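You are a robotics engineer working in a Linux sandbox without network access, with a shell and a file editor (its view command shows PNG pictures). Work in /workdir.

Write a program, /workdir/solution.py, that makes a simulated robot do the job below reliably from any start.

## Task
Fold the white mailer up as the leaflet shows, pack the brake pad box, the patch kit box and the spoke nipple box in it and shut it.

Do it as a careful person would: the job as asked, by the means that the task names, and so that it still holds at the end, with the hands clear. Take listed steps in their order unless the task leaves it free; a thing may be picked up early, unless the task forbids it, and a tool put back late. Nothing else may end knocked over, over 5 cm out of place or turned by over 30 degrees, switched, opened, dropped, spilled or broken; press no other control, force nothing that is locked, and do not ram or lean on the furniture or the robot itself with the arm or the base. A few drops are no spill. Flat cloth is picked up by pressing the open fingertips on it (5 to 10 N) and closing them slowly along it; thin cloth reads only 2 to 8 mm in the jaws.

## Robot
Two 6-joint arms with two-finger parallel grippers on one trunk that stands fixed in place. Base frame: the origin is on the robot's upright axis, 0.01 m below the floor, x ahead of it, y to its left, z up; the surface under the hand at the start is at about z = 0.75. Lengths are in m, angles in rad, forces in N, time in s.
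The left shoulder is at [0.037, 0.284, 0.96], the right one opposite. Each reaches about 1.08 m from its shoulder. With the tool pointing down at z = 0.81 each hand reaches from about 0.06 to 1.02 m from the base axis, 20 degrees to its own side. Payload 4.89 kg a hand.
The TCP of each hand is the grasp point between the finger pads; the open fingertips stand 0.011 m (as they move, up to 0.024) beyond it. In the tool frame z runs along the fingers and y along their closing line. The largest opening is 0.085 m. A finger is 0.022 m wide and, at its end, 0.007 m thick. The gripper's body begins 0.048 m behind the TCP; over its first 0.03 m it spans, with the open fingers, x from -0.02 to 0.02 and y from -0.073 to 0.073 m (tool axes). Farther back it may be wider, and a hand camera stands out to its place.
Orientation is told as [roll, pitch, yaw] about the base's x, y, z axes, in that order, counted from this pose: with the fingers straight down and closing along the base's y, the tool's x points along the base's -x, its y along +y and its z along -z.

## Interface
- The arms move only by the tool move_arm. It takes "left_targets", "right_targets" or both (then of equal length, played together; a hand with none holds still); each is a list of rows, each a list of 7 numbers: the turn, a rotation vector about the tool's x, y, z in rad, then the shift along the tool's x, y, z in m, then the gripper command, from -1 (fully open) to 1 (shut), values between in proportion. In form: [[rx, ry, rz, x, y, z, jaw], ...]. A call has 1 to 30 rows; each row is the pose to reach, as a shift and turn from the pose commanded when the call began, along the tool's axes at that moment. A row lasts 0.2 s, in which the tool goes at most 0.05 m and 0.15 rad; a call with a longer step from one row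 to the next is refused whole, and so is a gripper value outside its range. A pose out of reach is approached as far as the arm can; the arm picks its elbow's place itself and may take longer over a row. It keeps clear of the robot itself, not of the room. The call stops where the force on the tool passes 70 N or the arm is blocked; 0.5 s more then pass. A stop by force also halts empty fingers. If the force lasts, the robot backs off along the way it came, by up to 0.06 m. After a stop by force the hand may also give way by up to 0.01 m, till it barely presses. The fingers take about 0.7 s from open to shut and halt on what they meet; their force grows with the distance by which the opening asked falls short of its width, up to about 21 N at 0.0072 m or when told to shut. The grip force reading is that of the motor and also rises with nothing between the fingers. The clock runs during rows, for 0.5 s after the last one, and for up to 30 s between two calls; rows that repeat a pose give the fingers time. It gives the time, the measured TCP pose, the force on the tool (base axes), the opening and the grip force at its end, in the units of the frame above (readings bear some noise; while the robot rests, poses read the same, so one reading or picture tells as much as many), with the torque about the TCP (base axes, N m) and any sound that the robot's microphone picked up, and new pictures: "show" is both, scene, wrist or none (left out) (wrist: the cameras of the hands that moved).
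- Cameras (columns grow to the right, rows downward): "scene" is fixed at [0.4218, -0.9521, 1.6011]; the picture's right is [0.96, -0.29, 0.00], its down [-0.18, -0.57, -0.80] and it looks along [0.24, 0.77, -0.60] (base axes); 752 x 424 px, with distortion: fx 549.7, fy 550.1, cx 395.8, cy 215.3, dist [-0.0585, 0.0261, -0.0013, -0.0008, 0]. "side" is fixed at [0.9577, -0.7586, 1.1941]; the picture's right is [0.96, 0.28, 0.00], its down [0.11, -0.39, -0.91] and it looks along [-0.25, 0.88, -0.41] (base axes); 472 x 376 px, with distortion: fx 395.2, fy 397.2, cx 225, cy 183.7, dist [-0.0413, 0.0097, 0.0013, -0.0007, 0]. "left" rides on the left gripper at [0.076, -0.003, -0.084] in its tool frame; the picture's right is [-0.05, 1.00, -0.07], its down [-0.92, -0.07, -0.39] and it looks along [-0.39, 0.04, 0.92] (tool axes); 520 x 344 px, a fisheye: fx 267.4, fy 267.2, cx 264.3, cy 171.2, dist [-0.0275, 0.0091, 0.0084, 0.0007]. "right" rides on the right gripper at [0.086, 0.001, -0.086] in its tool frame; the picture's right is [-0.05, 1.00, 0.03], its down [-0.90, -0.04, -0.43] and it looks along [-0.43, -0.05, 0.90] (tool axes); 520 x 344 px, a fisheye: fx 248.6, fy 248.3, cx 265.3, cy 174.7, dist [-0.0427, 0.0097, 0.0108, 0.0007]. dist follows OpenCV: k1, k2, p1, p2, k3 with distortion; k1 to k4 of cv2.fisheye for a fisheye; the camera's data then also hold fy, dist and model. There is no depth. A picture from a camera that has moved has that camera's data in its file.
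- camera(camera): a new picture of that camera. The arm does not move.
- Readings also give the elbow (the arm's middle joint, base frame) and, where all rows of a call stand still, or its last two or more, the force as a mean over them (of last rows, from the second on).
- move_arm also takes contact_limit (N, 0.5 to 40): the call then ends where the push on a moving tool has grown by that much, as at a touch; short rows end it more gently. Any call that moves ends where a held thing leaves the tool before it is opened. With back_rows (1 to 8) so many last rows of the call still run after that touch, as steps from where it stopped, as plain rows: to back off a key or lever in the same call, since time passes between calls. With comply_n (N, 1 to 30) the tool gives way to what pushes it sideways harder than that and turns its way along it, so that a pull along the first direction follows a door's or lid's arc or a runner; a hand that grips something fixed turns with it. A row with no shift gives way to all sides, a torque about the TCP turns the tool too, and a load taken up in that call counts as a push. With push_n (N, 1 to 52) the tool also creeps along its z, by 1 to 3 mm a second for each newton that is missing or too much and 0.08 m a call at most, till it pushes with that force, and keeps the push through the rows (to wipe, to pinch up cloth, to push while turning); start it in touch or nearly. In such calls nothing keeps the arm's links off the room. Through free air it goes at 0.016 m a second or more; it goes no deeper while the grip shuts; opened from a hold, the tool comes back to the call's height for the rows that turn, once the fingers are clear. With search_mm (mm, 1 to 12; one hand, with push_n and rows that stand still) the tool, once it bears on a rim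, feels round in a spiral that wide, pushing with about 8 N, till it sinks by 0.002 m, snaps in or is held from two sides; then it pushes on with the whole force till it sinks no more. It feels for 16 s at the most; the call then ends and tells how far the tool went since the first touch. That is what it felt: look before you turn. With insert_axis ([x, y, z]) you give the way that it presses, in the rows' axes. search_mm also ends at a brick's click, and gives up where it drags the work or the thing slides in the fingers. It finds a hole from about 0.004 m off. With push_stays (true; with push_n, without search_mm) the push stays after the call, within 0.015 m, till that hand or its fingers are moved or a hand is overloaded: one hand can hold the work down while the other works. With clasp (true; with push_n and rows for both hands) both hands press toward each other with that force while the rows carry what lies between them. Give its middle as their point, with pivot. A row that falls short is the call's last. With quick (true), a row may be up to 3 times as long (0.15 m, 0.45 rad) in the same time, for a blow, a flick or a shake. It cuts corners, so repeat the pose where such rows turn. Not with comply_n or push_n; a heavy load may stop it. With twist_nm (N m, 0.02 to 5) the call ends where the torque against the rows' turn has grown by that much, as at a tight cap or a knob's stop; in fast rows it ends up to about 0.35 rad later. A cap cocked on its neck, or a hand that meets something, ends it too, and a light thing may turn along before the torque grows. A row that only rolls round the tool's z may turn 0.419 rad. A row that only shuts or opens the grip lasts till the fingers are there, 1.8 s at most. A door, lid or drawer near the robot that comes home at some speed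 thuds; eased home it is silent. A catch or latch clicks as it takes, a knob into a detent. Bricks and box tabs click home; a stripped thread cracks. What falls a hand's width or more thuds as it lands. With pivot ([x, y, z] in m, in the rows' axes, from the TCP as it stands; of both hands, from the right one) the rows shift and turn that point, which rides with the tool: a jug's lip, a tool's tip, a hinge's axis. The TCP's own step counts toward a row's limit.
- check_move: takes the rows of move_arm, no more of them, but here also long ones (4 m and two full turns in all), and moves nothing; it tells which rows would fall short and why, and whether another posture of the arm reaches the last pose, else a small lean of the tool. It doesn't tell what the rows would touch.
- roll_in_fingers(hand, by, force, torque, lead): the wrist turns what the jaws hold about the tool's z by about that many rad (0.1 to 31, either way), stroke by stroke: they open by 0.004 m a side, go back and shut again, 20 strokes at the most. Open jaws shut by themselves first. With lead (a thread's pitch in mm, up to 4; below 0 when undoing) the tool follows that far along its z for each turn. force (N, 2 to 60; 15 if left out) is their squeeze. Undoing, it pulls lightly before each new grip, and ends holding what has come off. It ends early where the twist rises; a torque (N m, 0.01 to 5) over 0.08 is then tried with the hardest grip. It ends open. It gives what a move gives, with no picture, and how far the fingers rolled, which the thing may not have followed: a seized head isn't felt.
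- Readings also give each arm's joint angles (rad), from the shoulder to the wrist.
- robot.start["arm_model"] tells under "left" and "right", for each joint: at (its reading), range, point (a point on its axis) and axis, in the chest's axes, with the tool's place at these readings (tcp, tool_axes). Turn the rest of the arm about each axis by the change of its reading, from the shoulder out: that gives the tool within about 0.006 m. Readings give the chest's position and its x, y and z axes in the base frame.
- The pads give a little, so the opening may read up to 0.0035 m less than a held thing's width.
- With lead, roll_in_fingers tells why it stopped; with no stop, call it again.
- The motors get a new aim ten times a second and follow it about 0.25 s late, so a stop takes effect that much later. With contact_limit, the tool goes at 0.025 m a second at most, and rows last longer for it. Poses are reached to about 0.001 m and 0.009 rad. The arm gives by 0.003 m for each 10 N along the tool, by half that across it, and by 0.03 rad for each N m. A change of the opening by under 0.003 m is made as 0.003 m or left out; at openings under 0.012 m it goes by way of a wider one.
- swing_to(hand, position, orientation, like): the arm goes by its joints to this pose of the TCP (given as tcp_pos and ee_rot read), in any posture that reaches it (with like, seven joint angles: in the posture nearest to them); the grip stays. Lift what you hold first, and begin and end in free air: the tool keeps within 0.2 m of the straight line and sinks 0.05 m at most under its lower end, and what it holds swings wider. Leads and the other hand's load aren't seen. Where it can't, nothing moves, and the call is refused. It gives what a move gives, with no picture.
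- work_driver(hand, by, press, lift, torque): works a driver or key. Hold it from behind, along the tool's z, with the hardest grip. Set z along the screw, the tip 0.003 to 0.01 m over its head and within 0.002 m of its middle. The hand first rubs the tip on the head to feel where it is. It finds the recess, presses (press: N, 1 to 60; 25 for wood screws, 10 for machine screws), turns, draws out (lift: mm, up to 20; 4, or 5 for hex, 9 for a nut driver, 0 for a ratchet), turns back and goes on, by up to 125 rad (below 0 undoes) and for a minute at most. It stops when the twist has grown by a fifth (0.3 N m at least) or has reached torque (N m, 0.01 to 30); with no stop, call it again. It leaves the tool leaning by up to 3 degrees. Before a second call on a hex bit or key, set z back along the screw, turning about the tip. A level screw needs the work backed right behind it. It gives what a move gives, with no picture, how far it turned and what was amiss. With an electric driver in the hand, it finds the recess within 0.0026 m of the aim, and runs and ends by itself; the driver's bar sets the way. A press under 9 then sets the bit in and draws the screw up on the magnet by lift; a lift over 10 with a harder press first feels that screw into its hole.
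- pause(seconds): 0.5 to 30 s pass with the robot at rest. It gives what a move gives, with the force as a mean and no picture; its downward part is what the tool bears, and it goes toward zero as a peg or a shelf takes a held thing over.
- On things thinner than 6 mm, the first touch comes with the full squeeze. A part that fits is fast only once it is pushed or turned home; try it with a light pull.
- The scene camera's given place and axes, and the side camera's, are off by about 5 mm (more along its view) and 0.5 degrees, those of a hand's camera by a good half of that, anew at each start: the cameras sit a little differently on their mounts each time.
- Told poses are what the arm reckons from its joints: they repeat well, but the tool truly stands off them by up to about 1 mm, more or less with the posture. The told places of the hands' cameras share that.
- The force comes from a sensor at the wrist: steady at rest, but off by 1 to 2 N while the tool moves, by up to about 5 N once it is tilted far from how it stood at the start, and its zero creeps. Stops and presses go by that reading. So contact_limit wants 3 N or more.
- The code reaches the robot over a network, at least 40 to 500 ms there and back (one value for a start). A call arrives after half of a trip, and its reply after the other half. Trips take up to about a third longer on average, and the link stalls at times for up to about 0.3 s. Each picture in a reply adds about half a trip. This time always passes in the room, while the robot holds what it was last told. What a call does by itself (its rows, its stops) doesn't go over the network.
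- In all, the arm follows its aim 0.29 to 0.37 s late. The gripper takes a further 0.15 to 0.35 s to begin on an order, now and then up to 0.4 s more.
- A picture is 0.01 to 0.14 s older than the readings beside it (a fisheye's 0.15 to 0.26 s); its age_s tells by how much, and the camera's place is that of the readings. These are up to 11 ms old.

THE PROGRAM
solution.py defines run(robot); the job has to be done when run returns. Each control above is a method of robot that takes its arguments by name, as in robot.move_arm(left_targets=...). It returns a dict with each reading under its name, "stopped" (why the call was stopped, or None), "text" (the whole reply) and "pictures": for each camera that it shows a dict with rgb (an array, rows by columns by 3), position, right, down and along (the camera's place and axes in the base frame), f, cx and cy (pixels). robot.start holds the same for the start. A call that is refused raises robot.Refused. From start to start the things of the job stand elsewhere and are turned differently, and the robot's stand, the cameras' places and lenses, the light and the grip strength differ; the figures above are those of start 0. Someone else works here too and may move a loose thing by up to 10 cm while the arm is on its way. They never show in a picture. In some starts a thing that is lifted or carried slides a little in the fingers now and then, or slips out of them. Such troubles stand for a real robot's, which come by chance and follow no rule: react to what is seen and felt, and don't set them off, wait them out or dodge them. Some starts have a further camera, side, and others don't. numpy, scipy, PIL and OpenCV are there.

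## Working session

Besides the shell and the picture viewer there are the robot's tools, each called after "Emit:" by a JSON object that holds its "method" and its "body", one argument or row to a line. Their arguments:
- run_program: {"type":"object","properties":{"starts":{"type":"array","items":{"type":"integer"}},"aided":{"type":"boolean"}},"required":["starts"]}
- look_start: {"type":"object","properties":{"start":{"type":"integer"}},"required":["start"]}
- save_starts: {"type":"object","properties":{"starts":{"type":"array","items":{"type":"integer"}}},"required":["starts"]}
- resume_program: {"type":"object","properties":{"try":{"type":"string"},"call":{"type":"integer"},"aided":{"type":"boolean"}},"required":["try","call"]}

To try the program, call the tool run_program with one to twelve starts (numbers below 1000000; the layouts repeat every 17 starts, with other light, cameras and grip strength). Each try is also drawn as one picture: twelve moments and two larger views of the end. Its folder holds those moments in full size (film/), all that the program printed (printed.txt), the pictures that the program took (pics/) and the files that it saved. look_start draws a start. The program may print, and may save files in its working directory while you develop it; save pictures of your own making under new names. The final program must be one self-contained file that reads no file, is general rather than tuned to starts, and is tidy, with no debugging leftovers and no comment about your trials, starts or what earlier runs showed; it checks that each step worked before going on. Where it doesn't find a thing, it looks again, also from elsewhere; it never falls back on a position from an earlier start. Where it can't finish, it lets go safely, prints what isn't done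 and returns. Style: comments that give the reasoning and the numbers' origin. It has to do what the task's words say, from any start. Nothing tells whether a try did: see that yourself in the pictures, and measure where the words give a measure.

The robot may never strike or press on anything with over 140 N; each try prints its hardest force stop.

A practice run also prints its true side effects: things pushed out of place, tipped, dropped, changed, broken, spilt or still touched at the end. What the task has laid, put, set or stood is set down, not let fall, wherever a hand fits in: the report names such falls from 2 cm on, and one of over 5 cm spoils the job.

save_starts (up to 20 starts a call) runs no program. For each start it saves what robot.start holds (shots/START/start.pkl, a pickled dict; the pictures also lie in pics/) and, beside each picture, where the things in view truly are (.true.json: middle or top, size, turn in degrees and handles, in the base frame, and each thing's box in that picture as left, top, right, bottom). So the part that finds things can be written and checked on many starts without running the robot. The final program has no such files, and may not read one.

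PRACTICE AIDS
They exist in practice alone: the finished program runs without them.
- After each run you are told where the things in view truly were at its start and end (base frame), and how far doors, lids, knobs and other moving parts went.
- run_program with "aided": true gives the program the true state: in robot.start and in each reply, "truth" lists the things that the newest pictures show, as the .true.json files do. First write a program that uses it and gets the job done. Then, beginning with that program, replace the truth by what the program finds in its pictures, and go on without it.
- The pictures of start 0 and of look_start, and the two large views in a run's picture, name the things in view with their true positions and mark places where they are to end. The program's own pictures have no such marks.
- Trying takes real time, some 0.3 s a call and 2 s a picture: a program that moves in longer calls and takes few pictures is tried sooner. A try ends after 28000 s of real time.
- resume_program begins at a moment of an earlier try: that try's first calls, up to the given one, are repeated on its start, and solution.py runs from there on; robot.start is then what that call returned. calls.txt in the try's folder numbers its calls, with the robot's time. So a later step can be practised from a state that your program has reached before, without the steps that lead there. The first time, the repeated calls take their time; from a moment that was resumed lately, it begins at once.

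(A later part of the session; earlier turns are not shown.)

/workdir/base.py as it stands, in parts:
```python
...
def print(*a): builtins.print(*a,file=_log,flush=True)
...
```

```bash
cd /workdir && ls && cat base.py && cat e.py
```

```text
base.py
camlib.py
e.py
kin.py
last.sh
pics
runs
shots
show.py
solution.py
start0
v
import numpy as np, pickle
from scipy.spatial.transform import Rotation as Rot
np.set_printoptions(precision=1,suppress=True,linewidth=200)
_log=open('log.txt','w')
import builtins
def print(*a): builtins.print(*a,file=_log,flush=True)
R0=np.diag([-1.,1,-1])
def rz(d): return Rot.from_euler('z',d,degrees=True).as_matrix()
def rx(d): return Rot.from_euler('x',d,degrees=True).as_matrix()
def ry(d): return Rot.from_euler('y',d,degrees=True).as_matrix()
def tiplen(gap):
    return 24.0-56.9+np.sqrt(57.15**2-(gap/2-5.0)**2)
SH={'front wall':'F','back wall':'B','lid':'Lid','tuck flap':'T','left lid wing':'lW','right lid wing':'rW','left front ear':'lfE','right front ear':'rfE','left back ear':'lbE','right back ear':'rbE','left outer wall':'lO','right outer wall':'rO','left wall top':'lT','right wall top':'rT','left inner wall':'lI','right inner wall':'rI'}
class Bot:
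    """poses: (tip position in mm in the mailer frame, R in the mailer frame, gap mm)"""
    def __init__(s,robot):
        s.r=robot; s.st=robot.start; s.cmd={}; s.truth={}; s.pics=[]
        for h in('left','right'):
            p,R=s.meas(h); s.cmd[h]=[p,R,s.st[h+'_finger_gap']*1000]
        s.upd(robot.start)
    def upd(s,r):
        s.fresh={t['name']:t for t in r.get('truth') or []}
        s.truth.update(s.fresh)
    def frame(s,c,yaw):
        s.o=np.array(c,float); s.M=rz(yaw)
    def meas(s,h):
        return np.array(s.st[h+'_tcp_pos']),Rot.from_euler('xyz',s.st[h+'_ee_rot']).as_matrix()@R0
    def tip(s,h):
        p,R=s.meas(h); return s.M.T@((p-s.o)*1000+R[:,2]*tiplen(s.st[h+'_finger_gap']*1000))
    def cur(s,h):
        p,R,g=s.cmd[h]; return s.M.T@((p-s.o)*1000+R[:,2]*tiplen(g)),s.M.T@R,g
    def force(s,h): return s.M.T@np.array(s.st[h+'_contact_force'])
    def world(s,w):
        p,R,g=w; R=s.M@R
        return [s.o+(s.M@np.array(p,float)-R[:,2]*tiplen(g))/1000,R,g]
    def move(s,left=None,right=None,v=40,w=7.5,hold=0,tag='',**kw):
        paths={h:[s.cur(h)]+list(p) for h,p in(('left',left),('right',right)) if p}
        n=max(len(p) for p in paths.values())
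        for p in paths.values(): p+=[p[-1]]*(n-len(p))
        rows={h:[] for h in paths}
        for i in range(1,n):
            k=1
            for p in paths.values():
                a=Rot.from_matrix(p[i-1][1].T@p[i][1]).magnitude()
                k=max(k,int(np.ceil(max(np.linalg.norm(np.subtract(p[i][0],p[i-1][0]))/v,np.degrees(a)/w))))
            for h,p in paths.items():
                rv=Rot.from_matrix(p[i-1][1].T@p[i][1]).as_rotvec()
                for j in range(1,k+1):
                    t=j/k
                    rows[h].append(s.world((np.array(p[i-1][0])*(1-t)+np.array(p[i][0])*t,p[i-1][1]@Rot.from_rotvec(rv*t).as_matrix(),p[i-1][2]*(1-t)+p[i][2]*t)))
        for h in rows: rows[h]+=[rows[h][-1]]*hold
        N=len(next(iter(rows.values())))
        for a in range(0,N,30):
            args={}
            for h in rows:
                p0,Rc,_=s.cmd[h]
                args[h+'_targets']=[[float(x) for x in(*Rot.from_matrix(Rc.T@R).as_rotvec(),*(Rc.T@(p-p0)),np.clip(1-g/42.5,-1,1))] for p,R,g in rows[h][a:a+30]]
            s.st=s.r.move_arm(**args,**kw); s.upd(s.st)
            for h in rows:
                s.cmd[h]=list(rows[h][a:a+30][-1])
                p,R=s.meas(h)
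                e=np.linalg.norm(p-s.cmd[h][0])
                if s.st['stopped'] or 'push_n' in kw or 'comply_n' in kw or e>.012:
                    if e>.02 and not s.st['stopped'] and not kw: print('SHORT',h,e)
                    s.cmd[h][0]=p; s.cmd[h][1]=R
            if s.st['stopped']: break
        if tag: s.log(tag,list(rows))
        return s.st['stopped']
    def log(s,tag,hs=()):
        ex=[l for l in s.st['text'].split('\n') if l and not l.startswith(('left_','right_','chest','time','head','left joints','right joints'))]
        print(f"[{s.st['time']:.0f}] {tag}",*[f"{h[0]}:{s.tip(h)} F{s.force(h)} g{s.st[h+'_finger_gap']*1000:.1f}" for h in hs],s.angles(),*ex)
    def angles(s):
        o=' '.join(f"{v}={s.fresh['white mailer '+k]['now']:.0f}" for k,v in SH.items() if 'white mailer '+k in s.fresh and abs(s.fresh['white mailer '+k]['now'])>.5)
        m=s.fresh.get('white mailer')
        if m: o+=f" M{s.M.T@(np.array(m['centre'])-s.o)*1000} {m['yaw']+90:.0f}/{m['tilt']}"
        return o
    def cam(s,c,tag=''):
        r=s.r.camera(camera=c); s.upd(r); q=r['pictures'][c]; q['truth']=s.fresh; q['tag']=tag; s.pics.append(q); print('  cam',c,tag,s.angles()); return q
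    def done(s):
        pickle.dump(s.pics,open('pics.pkl','wb'))
PIV={'back wall':(56.3,0),'front wall':(-56.3,0),'left back ear':(89.6,90),'left front ear':(-89.7,90),'left inner wall':(0,165.15),'left lid wing':(174.85,82.1),'left outer wall':(0,93.4),'left wall top':(0,158.25),'lid':(121.4,0),'tuck flap':(230.9,0)}
PIV.update({k.replace('left','right'):(v[0],-v[1]) for k,v in PIV.items() if 'left' in k})
def trueframe(b,z=None):
    A=[];B=[]
    T=b.fresh
    for k,v in PIV.items():
        t=T.get('white mailer '+k)
        if t and (z is None or t['pivot'][2]<z+.003): A.append(v);B.append(t['pivot'])
    m=T['white mailer']
    A.append((0,0));B.append(m['centre'])
    A=np.array(A)/1000;B=np.array(B)
    a=(A[:,0]+1j*A[:,1]);c=B[:,0]+1j*B[:,1]
    r=((c-c.mean())*np.conj(a-a.mean())).sum()+.004*np.exp(1j*np.radians(m['yaw']+90)); r/=abs(r)
    o=c.mean()-r*a.mean()
    b.frame([o.real,o.imag,z or (m['centre'][2]-.0015+sum(m['foot_top_z'])-.003)/3],np.degrees(np.angle(r)))
    print('frame',b.o*1000,round(np.degrees(np.angle(r)),2))
def sd(a): return np.sin(np.radians(a))
def cd(a): return np.cos(np.radians(a))
V=lambda *a: np.array(a,float)
def press(b,h,n):
    R=b.cmd[h][1]
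    b.move(**{h:[b.cur(h)]},hold=4,push_n=n,push_stays=True,insert_axis=[float(x) for x in R.T@[0,0,-1]],tag='press')
def wait(b,t,tag='wait'):
    b.st=b.r.pause(seconds=t); b.upd(b.st); b.log(tag)
def rel(b,h,d):
    p,R,g=b.cur(h); return (p+d,R,g)
def sync(b,h):
    p,R=b.meas(h); b.cmd[h][0]=p; b.cmd[h][1]=R
def leave(b,h,d,tag=''):
    b.move(**{h:[rel(b,h,d)]},v=15,tag=tag); sync(b,h)
def pushpath(b,h,steps,axis,n,tag='',hold=0,v=9,**kw):
    R=b.cmd[h][1]
    return b.move(**{h:[rel(b,h,d) for d in steps]},v=v,hold=hold,push_n=float(n),insert_axis=[float(x) for x in R.T@b.M@np.array(axis,float)],tag=tag,**kw)
def preload(b,h,u,n,reach=25):
    u=np.array(u,float); f0=b.force(h)
    b.move(**{h:[rel(b,h,u*reach)]},v=2,contact_limit=4,tag='edge')
    for i in range(5):
        f=-(b.force(h)-f0)@u
        if f>n-1: break
        b.move(**{h:[rel(b,h,u*min(4,(n-f)/2.2))]},hold=2,tag='pre')
def walls(b):
    D=R0; z0=b.o[2]
    Rr=rx(30)@rz(90)@D; Rl=rz(10)@ry(2.5)@D
    u=V(-cd(19),-sd(19),0); off=Rl@[0,42.5,0]
    Rl=rz(10)@ry(2.5)@rz(-90)@D; off=Rl@[0,42.5,0]; e=V(216,103,0)-8*u-off
    b.move(right=[([-25,25,70],Rr,0),([-25,25,9],Rr,0)],left=[(e+[0,0,60],Rl,85),(e+[0,0,10],Rl,85)],hold=1)
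    press(b,'right',25)
    b.move(left=[(e+[0,0,-3],Rl,85)],v=2,contact_limit=3,tag='table')
    b.move(left=[rel(b,'left',[0,0,.7])],hold=1,tag='near')
    preload(b,'left',u,7)
    r=163; arc=lambda a:r*V(cd(a),0,sd(a))
    p=b.cur('left')[0]
    for A in((2,4,8,12),range(15,35,5),range(35,65,5),range(65,101,5)):
        b.move(left=[(p+arc(a)-arc(0)+(1-cd(a))*V(3.5,0,0)-sd(a)*V(0,0,3),Rl,85) for a in A],v=9,tag='lift')
    b.move(left=[(p+arc(a)-arc(0)+(1-cd(a))*V(3.5,0,0)-sd(a)*V(0,0,3),Rl,85) for a in range(95,49,-5)],tag='back')
    leave(b,'left',[12,0,15],tag='off')
    leave(b,'right',[0,0,25]); trueframe(b,z0)
    b.move(left=[([-145,60,190],D,0),([-142,30,8],D,0)],right=[([10,30,30],Rr,0),([10,30,9],Rr,0)],hold=1)
    press(b,'right',30)
    z=b.tip('left')[2]+.7 if b.move(left=[([-140,30,0],D,0)],v=2,contact_limit=3,tag='table') else .3
    b.move(left=[([-138,30,z],D,0)],v=3,hold=1)
    preload(b,'left',[1,0,0],12)
    r=64.7; arc=lambda a:r*V(-cd(a),0,sd(a))
    p=b.cur('left')[0]
    for A in((2,4,8,12),range(15,35,5),range(35,65,5),range(65,91,5)):
        b.move(left=[(p+arc(a)-arc(0)-(1-cd(a))*V(5.5,0,0)-sd(a)*V(0,0,4),D,0) for a in A],v=9,tag='lift')
    leave(b,'left',[0,0,25]); b.move(left=[([-60,220,110],D,0)],tag='off')
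    Rr=rx(20)@rz(90)@D
    leave(b,'right',[0,0,30]); b.move(right=[([0,-195,40],Rr,0),([0,-195,9],Rr,0)])
    press(b,'right',30); b.cam('left'); trueframe(b,z0)
    Rl=rz(-90)@D
    def back(a,r=148): return (V(56.3,110,1.5)+r*V(cd(a),0,sd(a))+1.5*V(sd(a),0,-cd(a))+V(-42.5+12*max(0,cd(a)),0,0),Rl,85)
    p=back(42)[0]
    b.move(left=[(p+[12,0,90],Rl,85),(p+[12,0,0],Rl,85)],tag='under')
    b.cam('left')
    for A in(range(45,91,5),range(95,121,5),(125,130,135),(140,),(145,)):
        b.move(left=[back(a) for a in A],tag='over')
    for t in(5,15,30): wait(b,t)
    b.move(left=[back(a) for a in range(140,69,-5)],tag='rest')
    b.move(left=[rel(b,'left',[0,0,40]),rel(b,'left',[-100,30,40])],tag='rest')
    def front(a,r=52): return (V(-56.3,0,1.5)+r*V(-cd(a),0,sd(a))+1.5*V(-sd(a),0,-cd(a))+[-11-12.7*max(0,cd(a)),0,0],D,0)
    b.move(left=[([-125,0,90],D,0),([-125,0,33],D,0)])
    b.cam('left');trueframe(b,z0)
    for A in(range(45,91,5),range(95,121,5),(125,130,135),(140,),(145,)):
        b.move(left=[front(a) for a in A],tag='over')
    for t in(20,): wait(b,t)
    b.move(left=[front(a) for a in range(140,59,-10)]+[([-125,0,120],D,0)],tag='rest')
    b.move(left=[([-30,0,90],D,0),([-30,0,52],D,0)],tag='in')
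    def fin(a,r=52): return (V(-56.3,0,1.5)+r*V(-cd(a),0,sd(a))+1.5*V(sd(a),0,cd(a))+[11,0,0],D,0)
    for a in(78,70,60,45):
        b.move(left=[fin(90),fin(a)],v=8,hold=2,tag='open'); b.move(left=[fin(100)],v=8,tag='rel')
    b.move(left=[([-30,0,90],D,0),([-125,0,90],D,0),front(45)])
    for a in(90,105,120,135):
        b.move(left=[front(x) for x in range(45,a+1,15)],hold=2,tag='close'); b.move(left=[front(x) for x in range(a,44,-15)],tag='rel')
def run(robot):
    b=Bot(robot); trueframe(b)
    walls(b)
    b.done()
```

```bash
cd /workdir && cat camlib.py kin.py show.py last.sh; ls runs; cat runs/013_start4/log.txt | cut -c1-260
```

```text
import numpy as np, cv2
def project(c,P):
    P=np.asarray(P,float); d=P-np.array(c['position'])
    x=d@np.array(c['right']); y=d@np.array(c['down']); z=d@np.array(c['along'])
    k=c.get('dist')
    if c.get('model')=='fisheye':
        r=np.hypot(x,y)+1e-12; t=np.arctan2(r,z); t2=t*t
        td=t*(1+t2*(k[0]+t2*(k[1]+t2*(k[2]+t2*k[3]))))
        u=x/r*td; v=y/r*td
    else:
        z=np.maximum(z,1e-3); a=x/z;b=y/z;r2=a*a+b*b
        if k is None: k=[0]*5
        g=1+r2*(k[0]+r2*(k[1]+r2*k[4]))
        u=a*g+2*k[2]*a*b+k[3]*(r2+2*a*a); v=b*g+k[2]*(r2+2*b*b)+2*k[3]*a*b
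    return np.stack([c['f']*u+c['cx'],c.get('fy',c['f'])*v+c['cy']],-1)
def rectify(c,o,ex,ey,xs,ys):
    X,Y=np.meshgrid(xs,ys)
    P=np.array(o)+X[...,None]*np.array(ex)+Y[...,None]*np.array(ey)
    uv=project(c,P).astype(np.float32)
    return cv2.remap(np.ascontiguousarray(c['rgb']),uv[...,0],uv[...,1],cv2.INTER_CUBIC)
import numpy as np
def ik(h,p,R):
    """UR posture of the start. returns q(6), points (shoulder, elbow, P4out, P4, W), reach"""
    s=1 if h=='right' else -1
    B=np.array([.06,-.42*s,.96]); z=R[:,2]; W=p-.242*z
    d=W-B; r=np.hypot(d[0],d[1]); a=np.arctan2(d[1],d[0])-s*np.arcsin(min(1,.127/r))
    e=np.array([np.cos(a),np.sin(a),0]); n=s*np.array([-e[1],e[0],0]); k=np.array([0,0,1.])
    a5=-(z@k)*e+(z@e)*k; a5/=np.linalg.norm(a5)
    q5=np.arccos(np.clip(z@n,-1,1))
    P4=W-.1*a5; u=(P4-B)@e; v=(P4-B)@k; D=np.hypot(u,v)
    q3=np.arccos(np.clip((D*D-.425**2-.392**2)/(2*.425*.392),-1,1))
    q2=np.arctan2(u,v)-np.arctan2(.392*np.sin(q3),.425+.392*np.cos(q3))
    q4=q2+q3+np.arctan2(a5@k,a5@e)
    x0=-a5; q6=s*np.arctan2(np.cross(x0,R[:,0])@z,x0@R[:,0])
    El=B+.425*(np.sin(q2)*e+np.cos(q2)*k)
    return np.array([s*a,q2,q3,q4,q5,q6]),dict(S=B+.138*n,E2=El+.138*n,E=El,P3=P4-.127*n,P4=P4,W=W),D
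if __name__=='__main__':
    from scipy.spatial.transform import Rotation as Rot
    R0=np.diag([-1.,1,-1])
    print(ik('left',np.array([0.4997, 0.0412, 1.0702]),Rot.from_euler('xyz',[0.009, -1.166, -1.583]).as_matrix()@R0)[0],[0.051, 0.072, 2.126, 2.309, 0.408, -1.452])
    print(ik('right',np.array([0.4997, -0.1497, 0.9498]),Rot.from_euler('xyz',[0.0, -0.003, -1.566]).as_matrix()@R0)[0],[0.29, 0.131, 1.944, 2.075, 1.574, 1.855])
    print(ik('right',np.array([0.8118,0.0304,0.8295]),Rot.from_euler('xyz',[0,10,15],degrees=True).as_matrix()@R0)[2])
import sys
from PIL import Image
# usage: show.py out scale cols files...
out=sys.argv[1]; s=float(sys.argv[2]); cols=int(sys.argv[3]); fs=sys.argv[4:]
ims=[Image.open(f).convert('RGB') for f in fs]
ims=[i.resize((int(i.width*s),int(i.height*s)),Image.LANCZOS) for i in ims]
w=max(i.width for i in ims);h=max(i.height for i in ims)
rows=(len(ims)+cols-1)//cols
o=Image.new('RGB',(w*cols,h*rows))
for k,i in enumerate(ims): o.paste(i,((k%cols)*w,(k//cols)*h))
o.save(out)
d=$(ls -d runs/* | sort -V | tail -${1:-1} | head -1); echo $d; cut -c1-230 $d/log.txt | sed 's/: the force on the tool changed.*//; s/  */ /g; s/\[ /[/g'
002_start0
003_start9
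004_start0
005_start0
006_start0
007_start0
008_start0
010_start0
011_start0
012_start0
013_start0
013_start4
frame [433.8 -67.6 740.2] -18.42
[6] press r:[-25.5  24.5   7.4] F[-3.6 -1.5 25.1] g0.0  M[0.  0.7 1.8] -18/0
[8] table l:[180.7  98.2   2.8] F[ 0.4 -0.5  0.2] g85.1  M[0.  0.7 1.8] -18/0 stopped in row 7 (left hand): the force on the tool changed by as much as was asked; the commanded pose now lies on the row's line, as far along as the tool got
[9] near l:[180.7  98.3   2.8] F[ 0.3 -0.4  0.4] g85.1  M[0.  0.7 1.8] -18/0
[11] edge l:[176.6  96.8   4.3] F[1.3 0.4 1.4] g85.1  M[0.  0.7 1.8] -18/0 stopped in row 5 (left hand): the force on the tool changed by as much as was asked; the commanded pose now lies on the row's line, as far along as the tool got
[12] pre l:[175.3  96.1   5.2] F[3.5 1.2 2.2] g85.1  M[0.  0.7 1.8] -18/0
[13] pre l:[174.3  95.7   5.2] F[3.8 1.  2.8] g85.1  M[0.  0.7 1.8] -18/0
[15] pre l:[172.6  95.1   5.3] F[2.4 0.6 2.8] g85.1  M[0.  0.7 1.8] -18/0
[16] pre l:[170.6  94.6   5.3] F[2.  1.7 3.1] g85.1  M[0.  0.7 1.8] -18/0
[17] pre l:[169.   93.6   5.3] F[2.5 0.8 2.7] g85.1  M[0.  0.7 1.8] -18/0
[19] lift l:[163.9  93.2  37.2] F[ 0.5 -0.5 -0.2] g85.1  M[0.  0.7 1.8] -18/0
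[21] lift l:[146.4  93.9  83.4] F[-0.1 -0.3 -0.6] g85.1  M[0.  0.7 1.8] -18/0
[24] lift l:[ 88.4  93.3 141.9] F[ 1.  -0.5 -0.1] g85.1  M[0.  0.7 1.8] -18/0
[28] lift l:[-19.2  93.9 161.3] F[ 0.  -0.1 -0.2] g85.1  M[0.  0.7 1.8] -18/0
[31] back l:[111.4  94.2 126. ] F[ 0.  -0.4  0.3] g85.1  M[0.  0.7 1.8] -18/0
[32] off l:[122.5  94.3 141.5] F[ 0.2 -0.  -0.6] g85.1  M[0.  0.7 1.8] -18/0
frame [434.  -67.4 740.2] -18.47
[39] press r:[ 9.3 29.8  7.4] F[-5.1 -1.1 30.6] g0.0  M[-0.1  0.4  1.8] -18/0
[41] table l:[-140.3   29.6    0.3] F[ 0.1 -0.4  0.3] g0.0  M[-0.1  0.4  1.8] -18/0
[44] edge l:[-132.3   30.     1.3] F[ 0.1 -0.1 -0.2] g0.0  M[-0.1  0.4  1.8] -18/0 stopped in row 6 (left hand): the force on the tool changed by as much as was asked; the commanded pose now lies on the row's line, as far along as the tool got
[45] pre l:[-132.2   29.9    0.7] F[-10.3  -0.4   2.1] g0.0  M[-0.1  0.4  1.8] -18/0
[46] pre l:[-132.1   29.9    0.7] F[-10.7  -0.6   2.1] g0.0  M[-0.1  0.4  1.8] -18/0
[48] pre l:[-131.    30.3    0.4] F[-11.1  -0.4   1.7] g0.0  M[ 1.1 -0.3  1.8] -19/0
[49] lift l:[-130.1   30.2   11.6] F[-9.8 -0.5 -1.8] g0.0 F=10 M[ 1.1 -0.3  1.8] -19/0
[51] lift l:[-123.7   30.3   30.6] F[-14.1   2.1   2.1] g0.0 F=28 M[ 1.1 -0.3  1.8] -19/0
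[53] lift l:[-100.4   30.2   56. ] F[-10.8   2.2  10.3] g0.0 F=58 M[ 1.1 -0.3  1.8] -19/0
[54] lift l:[-67.4  30.1  66.1] F[-3.4  1.2 12.3] g0.0 F=89 M[ 1.1 -0.3  1.8] -19/0
[57] off l:[-60.6 219.3 110.2] F[ 0.6 -0.9  0. ] g0.0 F=43 M[ 1.1 -0.3  1.8] -19/0
[62] press r:[  -0.  -195.4    5.7] F[-2.8 -2.1 28.7] g0.0 F=43 M[ 1.1 -0.3  1.8] -19/0
  cam left  F=43 M[ 1.1 -0.3  1.8] -19/0
frame [435.  -68.  740.2] -18.78
[67] under l:[146.5 110.6  99.7] F[-0.3 -0.2 -0.2] g84.8  M[-0.  -0.   1.8] -19/0
  cam left   M[-0.  -0.   1.8] -19/0
[71] over l:[ 15.8 108.9 149.5] F[ 0.6 -0.4 -0.1] g84.8 F=43 M[-0.  -0.   1.8] -19/0
[73] over l:[-58.4 109.2 130.6] F[ 0.7 -0.4 -0.2] g84.8 F=43 M[-0.  -0.   1.8] -19/0
[74] over l:[-89.6 109.  106.8] F[ 0.4 -0.1  0.3] g84.8 F=43 M[-0.  -0.   1.8] -19/0
[75] over l:[-97.9 109.1  97.5] F[ 0.4 -0.4  0.2] g84.8 F=43 M[-0.  -0.   1.8] -19/0
[76] over l:[-105.9  109.7   86.9] F[ 0.8 -0.5  0.4] g84.8 F=43 M[-0.  -0.   1.8] -19/0
[82] wait F=43 M[-0.  -0.   1.8] -19/0
[97] wait F=43 M[-0.  -0.   1.8] -19/0
[128] wait F=43 M[-0.  -0.   1.8] -19/0
[132] rest l:[ 70.7 109.6 139.5] F[-0.2 -0.3 -0.1] g84.8  M[-0.  -0.   1.8] -19/0
[133] rest l:[-29.6 139.6 179.8] F[ 0.  -0.1 -0.1] g84.8 F=43 M[-0.  -0.   1.8] -19/0
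  cam left  F=43 M[-0.  -0.   1.8] -19/0
frame [435.1 -68.  740.2] -18.8
[140] over l:[-69.3  -0.5  53.3] F[-3.3 -0.5  1.6] g0.0 F=89 M[-0.1 -0.1  1.8] -19/0
[142] over l:[-42.8  -0.5  47.1] F[-2.8  0.7  1.6] g0.0 F=120 M[-0.1 -0.1  1.8] -19/0
[143] over l:[-32.   -0.5  39.4] F[-2.6  0.4  2.2] g0.0 F=135 M[-0.1 -0.1  1.8] -19/0
[144] over l:[-29.2  -0.4  37.2] F[-5.4 -1.   4.1] g0.0 F=138 lfE=-3 rfE=-3 M[-0.1 -0.1  1.8] -19/0
[145] over l:[-26.5  -0.6  34.6] F[-8.3 -0.4  7.1] g0.0 F=141 lfE=-8 rfE=-8 M[0.8 0.2 1.8] -19/0
[165] wait F=142 lfE=-13 rfE=-13 M[0.8 0.2 1.8] -19/0
[168] rest l:[-124.8   -0.8  119.2] F[ 0.4 -0.4 -0.7] g0.0 F=85 lfE=-1 rfE=-1 M[0.8 0.2 1.8] -19/0
[170] in l:[-28.8  -0.7  52. ] F[ 0.1 -0.1  0.2] g0.0 F=85 lfE=-1 rfE=-1 M[0.8 0.2 1.8] -19/0
[172] open l:[-53.7  -0.3  52.4] F[ 0.8 -0.7 -0.5] g0.0 F=77 lfE=-1 rfE=-1 M[0.8 0.2 1.8] -19/0
[173] rel l:[-33.2  -0.5  51.7] F[-0.1 -0.7 -0.3] g0.0 F=77 lfE=-1 rfE=-1 M[0.8 0.2 1.8] -19/0
[175] open l:[-60.4  -0.6  50.7] F[ 1.   0.  -0.3] g0.0 F=70 lfE=-1 rfE=-1 M[0.8 0.2 1.8] -19/0
[177] rel l:[-33.7  -0.5  51.6] F[-0.3 -0.4 -0.7] g0.0 F=70 lfE=-1 rfE=-1 M[0.8 0.2 1.8] -19/0
[179] open l:[-69.   -0.7  46.7] F[ 1.1 -0.7 -0.1] g0.0 F=60 lfE=-1 rfE=-1 M[0.8 0.2 1.8] -19/0
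[181] rel l:[-33.5  -0.7  51.8] F[-0.2 -0.5 -0.6] g0.0 F=68 lfE=-1 rfE=-1 M[0.8 0.2 1.8] -19/0
[183] open l:[-79.7  -0.6  39.6] F[ 1.  -0.2  0.4] g0.0 F=45 lfE=-1 rfE=-1 M[0.8 0.2 1.8] -19/0
[185] rel l:[-34.2  -0.3  52.1] F[ 0.2 -0.3 -0.3] g0.0 F=67 lfE=-1 rfE=-1 M[0.8 0.2 1.8] -19/0
[189] close l:[-67.7  -1.1  53. ] F[-0.6 -0.4 -0.7] g0.0 F=90 lfE=-1 rfE=-1 M[0.8 0.2 1.8] -19/0
[191] rel l:[-112.5   -0.7   36.3] F[ 0.4 -0.4  0.3] g0.0 F=84 lfE=-1 rfE=-1 M[0.8 0.2 1.8] -19/0
[193] close l:[-54.2  -0.8  51.9] F[-0.7 -0.9 -0.2] g0.0 F=105 lfE=-1 rfE=-1 M[0.8 0.2 1.8] -19/0
[195] rel l:[-112.8   -0.8   36.7] F[ 0.8 -0.8 -0.3] g0.0 F=84 lfE=-1 rfE=-1 M[0.8 0.2 1.8] -19/0
[197] close l:[-41.9  -0.3  46.7] F[-1.7 -0.5  0.2] g0.0 F=120 lfE=-1 rfE=-1 M[0.8 0.2 1.8] -19/0
[199] rel l:[-113.5   -0.9   36.7] F[ 0.9 -0.5 -0.2] g0.0 F=84 lfE=-1 rfE=-1 M[0.8 0.2 1.8] -19/0
[201] close l:[-31.2  -0.8  39. ] F[-1.7 -1.   1.2] g0.0 F=135 lfE=-1 rfE=-1 M[0.8 0.2 1.8] -19/0
[203] rel l:[-113.3   -0.6   37. ] F[ 0.7 -0.3 -0.2] g0.0 F=84 lfE=-1 rfE=-1 M[0.8 0.2 1.8] -19/0
```

View /workdir/start0/pics/000_scene.png

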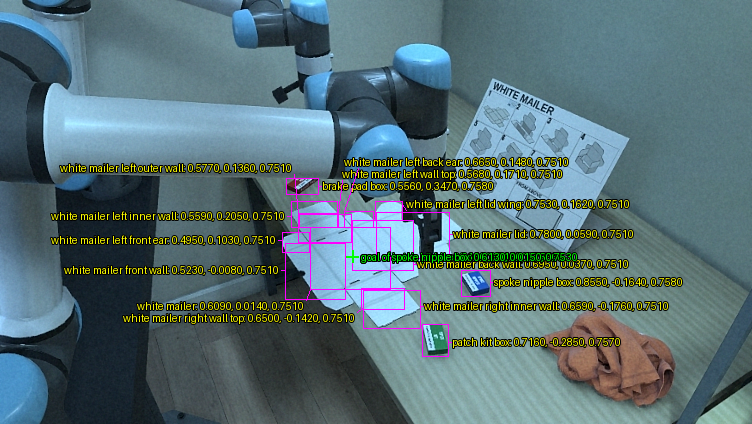

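```bash
cd /workdir && ls shots/0 shots/0/pics v | head -80; python3 -c "
import json
for t in json.load(open('shots/0/pics/'+sorted(__import__('os').listdir('shots/0/pics'))[2])): print(t)
" 2>&1 | head -30
```

```text
shots/0:
pics
start.pkl

shots/0/pics:
000_left.json
000_left.png
000_left.true.json
000_right.json
000_right.png
000_right.true.json
000_scene.json
000_scene.png
000_scene.true.json
000_side.json
000_side.png
000_side.true.json

v:
a.png
b.png
time_s
things
```

```bash
cd /workdir && ls runs/002_start0 runs/002_start0/pics runs/003_start9/pics runs/013_start0 runs/013_start0/film; python3 -c "
import json
for t in json.load(open('shots/0/pics/000_scene.true.json'))['things']: print(t)
" | cut -c1-420
```

```text
runs/002_start0:
calls.txt
film
film.png
pics
pics.pkl
printed.txt
solution.py

runs/002_start0/pics:
000_left.json
000_left.png
000_right.json
000_right.png
000_scene.json
000_scene.png
000_side.json
000_side.png
003_right.json
003_right.png
006_right.json
006_right.png
008_right.json
008_right.png
010_right.json
010_right.png
013_right.json
013_right.png
015_right.json
015_right.png
017_right.json
017_right.png
019_right.json
019_right.png
022_right.json
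022_right.png
024_right.json
024_right.png
026_right.json
026_right.png
028_side.json
028_side.png
029_scene.json
029_scene.png
031_side.json
031_side.png
032_scene.json
032_scene.png
034_side.json
034_side.png
035_scene.json
035_scene.png
036_right.json
036_right.png

runs/003_start9/pics:
000_left.json
000_left.png
000_right.json
000_right.png
000_scene.json
000_scene.png
000_side.json
000_side.png
002_left.json
002_left.png
004_left.json
004_left.png
007_left.json
007_left.png
009_left.json
009_left.png
011_left.json
011_left.png
018_left.json
018_left.png
021_left.json
021_left.png
025_left.json
025_left.png
028_left.json
028_left.png
032_left.json
032_left.png
036_left.json
036_left.png
039_left.json
039_left.png
043_left.json
043_left.png

runs/013_start0:
calls.txt
film
film.png
log.txt
pics
pics.pkl
printed.txt
solution.py

runs/013_start0/film:
00_0s.png
01_12s.png
02_25s.png
03_38s.png
04_51s.png
05_63s.png
06_69s.png
07_92s.png
08_131s.png
09_159s.png
10_178s.png
11_196s.png
{'name': 'white mailer', 'centre': [0.609, 0.014, 0.751], 'size': [0.186, 0.113, 0.003], 'yaw': -75.0, 'tilt': 0, 'foot_top_z': [0.75, 0.753], 'box': [310, 227, 390, 289]}
{'name': 'brake pad box', 'centre': [0.556, 0.347, 0.758], 'size': [0.086, 0.043, 0.016], 'yaw': 41.0, 'tilt': 0, 'foot_top_z': [0.75, 0.766], 'box': [286, 178, 318, 194]}
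{'name': 'white mailer inside', 'top': [0.613, 0.015, 0.753], 'size': [0.142, 0.086], 'yaw': -75.0}
{'name': 'patch kit box', 'centre': [0.716, -0.285, 0.757], 'size': [0.065, 0.039, 0.015], 'yaw': -100.0, 'tilt': 0, 'foot_top_z': [0.75, 0.765], 'box': [422, 324, 448, 356]}
{'name': 'spoke nipple box', 'centre': [0.855, -0.164, 0.758], 'size': [0.056, 0.041, 0.017], 'yaw': -88.0, 'tilt': 0, 'foot_top_z': [0.75, 0.766], 'box': [461, 270, 490, 296]}
{'name': 'white mailer left wall top', 'centre': [0.568, 0.171, 0.751], 'moves': 'turns', 'axis': [0.97, 0.25, 0.0], 'pivot': [0.569, 0.167, 0.751], 'now': 0.0, 'shut_open': [90.0, 0.0], 'box': [299, 213, 338, 227]}
{'name': 'white mailer left inner wall', 'centre': [0.559, 0.205, 0.751], 'handles': [[0.553, 0.229, 0.751]], 'moves': 'turns', 'axis': [0.97, 0.25, 0.0], 'pivot': [0.567, 0.174, 0.751], 'now': 0.0, 'shut_open': [90.0, 0.0], 'box': [291, 201, 337, 227]}
{'name': 'white mailer left outer wall', 'centre': [0.577, 0.136, 0.751], 'moves': 'turns', 'axis': [0.97, 0.25, 0.0], 'pivot': [0.586, 0.105, 0.751], 'now': -0.0, 'shut_open': [90.0, 0.0], 'box': [298, 214, 351, 242]}
{'name': 'white mailer left back ear', 'centre': [0.665, 0.148, 0.751], 'handles': [[0.656, 0.166, 0.751]], 'moves': 'turns', 'axis': [0.97, 0.25, 0.0], 'pivot': [0.673, 0.124, 0.751], 'now': 0.0, 'shut_open': [90.0, 0.0], 'box': [344, 211, 373, 227]}
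{'name': 'white mailer left front ear', 'centre': [0.495, 0.103, 0.751], 'handles': [[0.494, 0.123, 0.751]], 'moves': 'turns', 'axis': [0.97, 0.25, 0.0], 'pivot': [0.5, 0.079, 0.751], 'now': -0.0, 'shut_open': [90.0, 0.0], 'box': [282, 232, 309, 252]}
{'name': 'white mailer left lid wing', 'centre': [0.753, 0.162, 0.751], 'handles': [[0.758, 0.188, 0.751]], 'moves': 'turns', 'axis': [0.97, 0.25, 0.0], 'pivot': [0.758, 0.138, 0.751], 'now': 0.0, 'shut_open': [90.0, 0.0], 'box': [375, 201, 402, 220]}
{'name': 'white mailer back wall', 'centre': [0.695, 0.037, 0.751], 'moves': 'turns', 'axis': [0.25, -0.97, 0.0], 'pivot': [0.664, 0.029, 0.751], 'now': -0.0, 'shut_open': [90.0, 0.0], 'box': [352, 220, 413, 270]}
{'name': 'white mailer front wall', 'centre': [0.523, -0.008, 0.751], 'moves': 'turns', 'axis': [-0.25, 0.97, 0.0], 'pivot': [0.555, 0.0, 0.751], 'now': -0.0, 'shut_open': [90.0, 0.0], 'box': [285, 243, 345, 299]}
{'name': 'white mailer right inner wall', 'centre': [0.659, -0.176, 0.751], 'handles': [[0.665, -0.2, 0.751]], 'moves': 'turns', 'axis': [-0.97, -0.25, 0.0], 'pivot': [0.651, -0.145, 0.751], 'now': 0.0, 'shut_open': [90.0, 0.0], 'box': [363, 290, 420, 328]}
{'name': 'white mailer lid', 'centre': [0.78, 0.059, 0.751], 'moves': 'turns', 'axis': [0.25, -0.97, 0.0], 'pivot': [0.727, 0.045, 0.751], 'now': -0.0, 'shut_open': [90.0, 0.0], 'box': [376, 212, 449, 258]}
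{'name': 'white mailer right wall top', 'centre': [0.65, -0.142, 0.751], 'moves': 'turns', 'axis': [-0.97, -0.25, 0.0], 'pivot': [0.649, -0.139, 0.751], 'now': 0.0, 'shut_open': [90.0, 0.0], 'box': [361, 288, 404, 309]}
```

```bash
cd /workdir && python3 show.py v/a.png 1 3 runs/002_start0/pics/{003,006,008,010,013,015,017,022,026}_right.png
```

```text
(no output)
```

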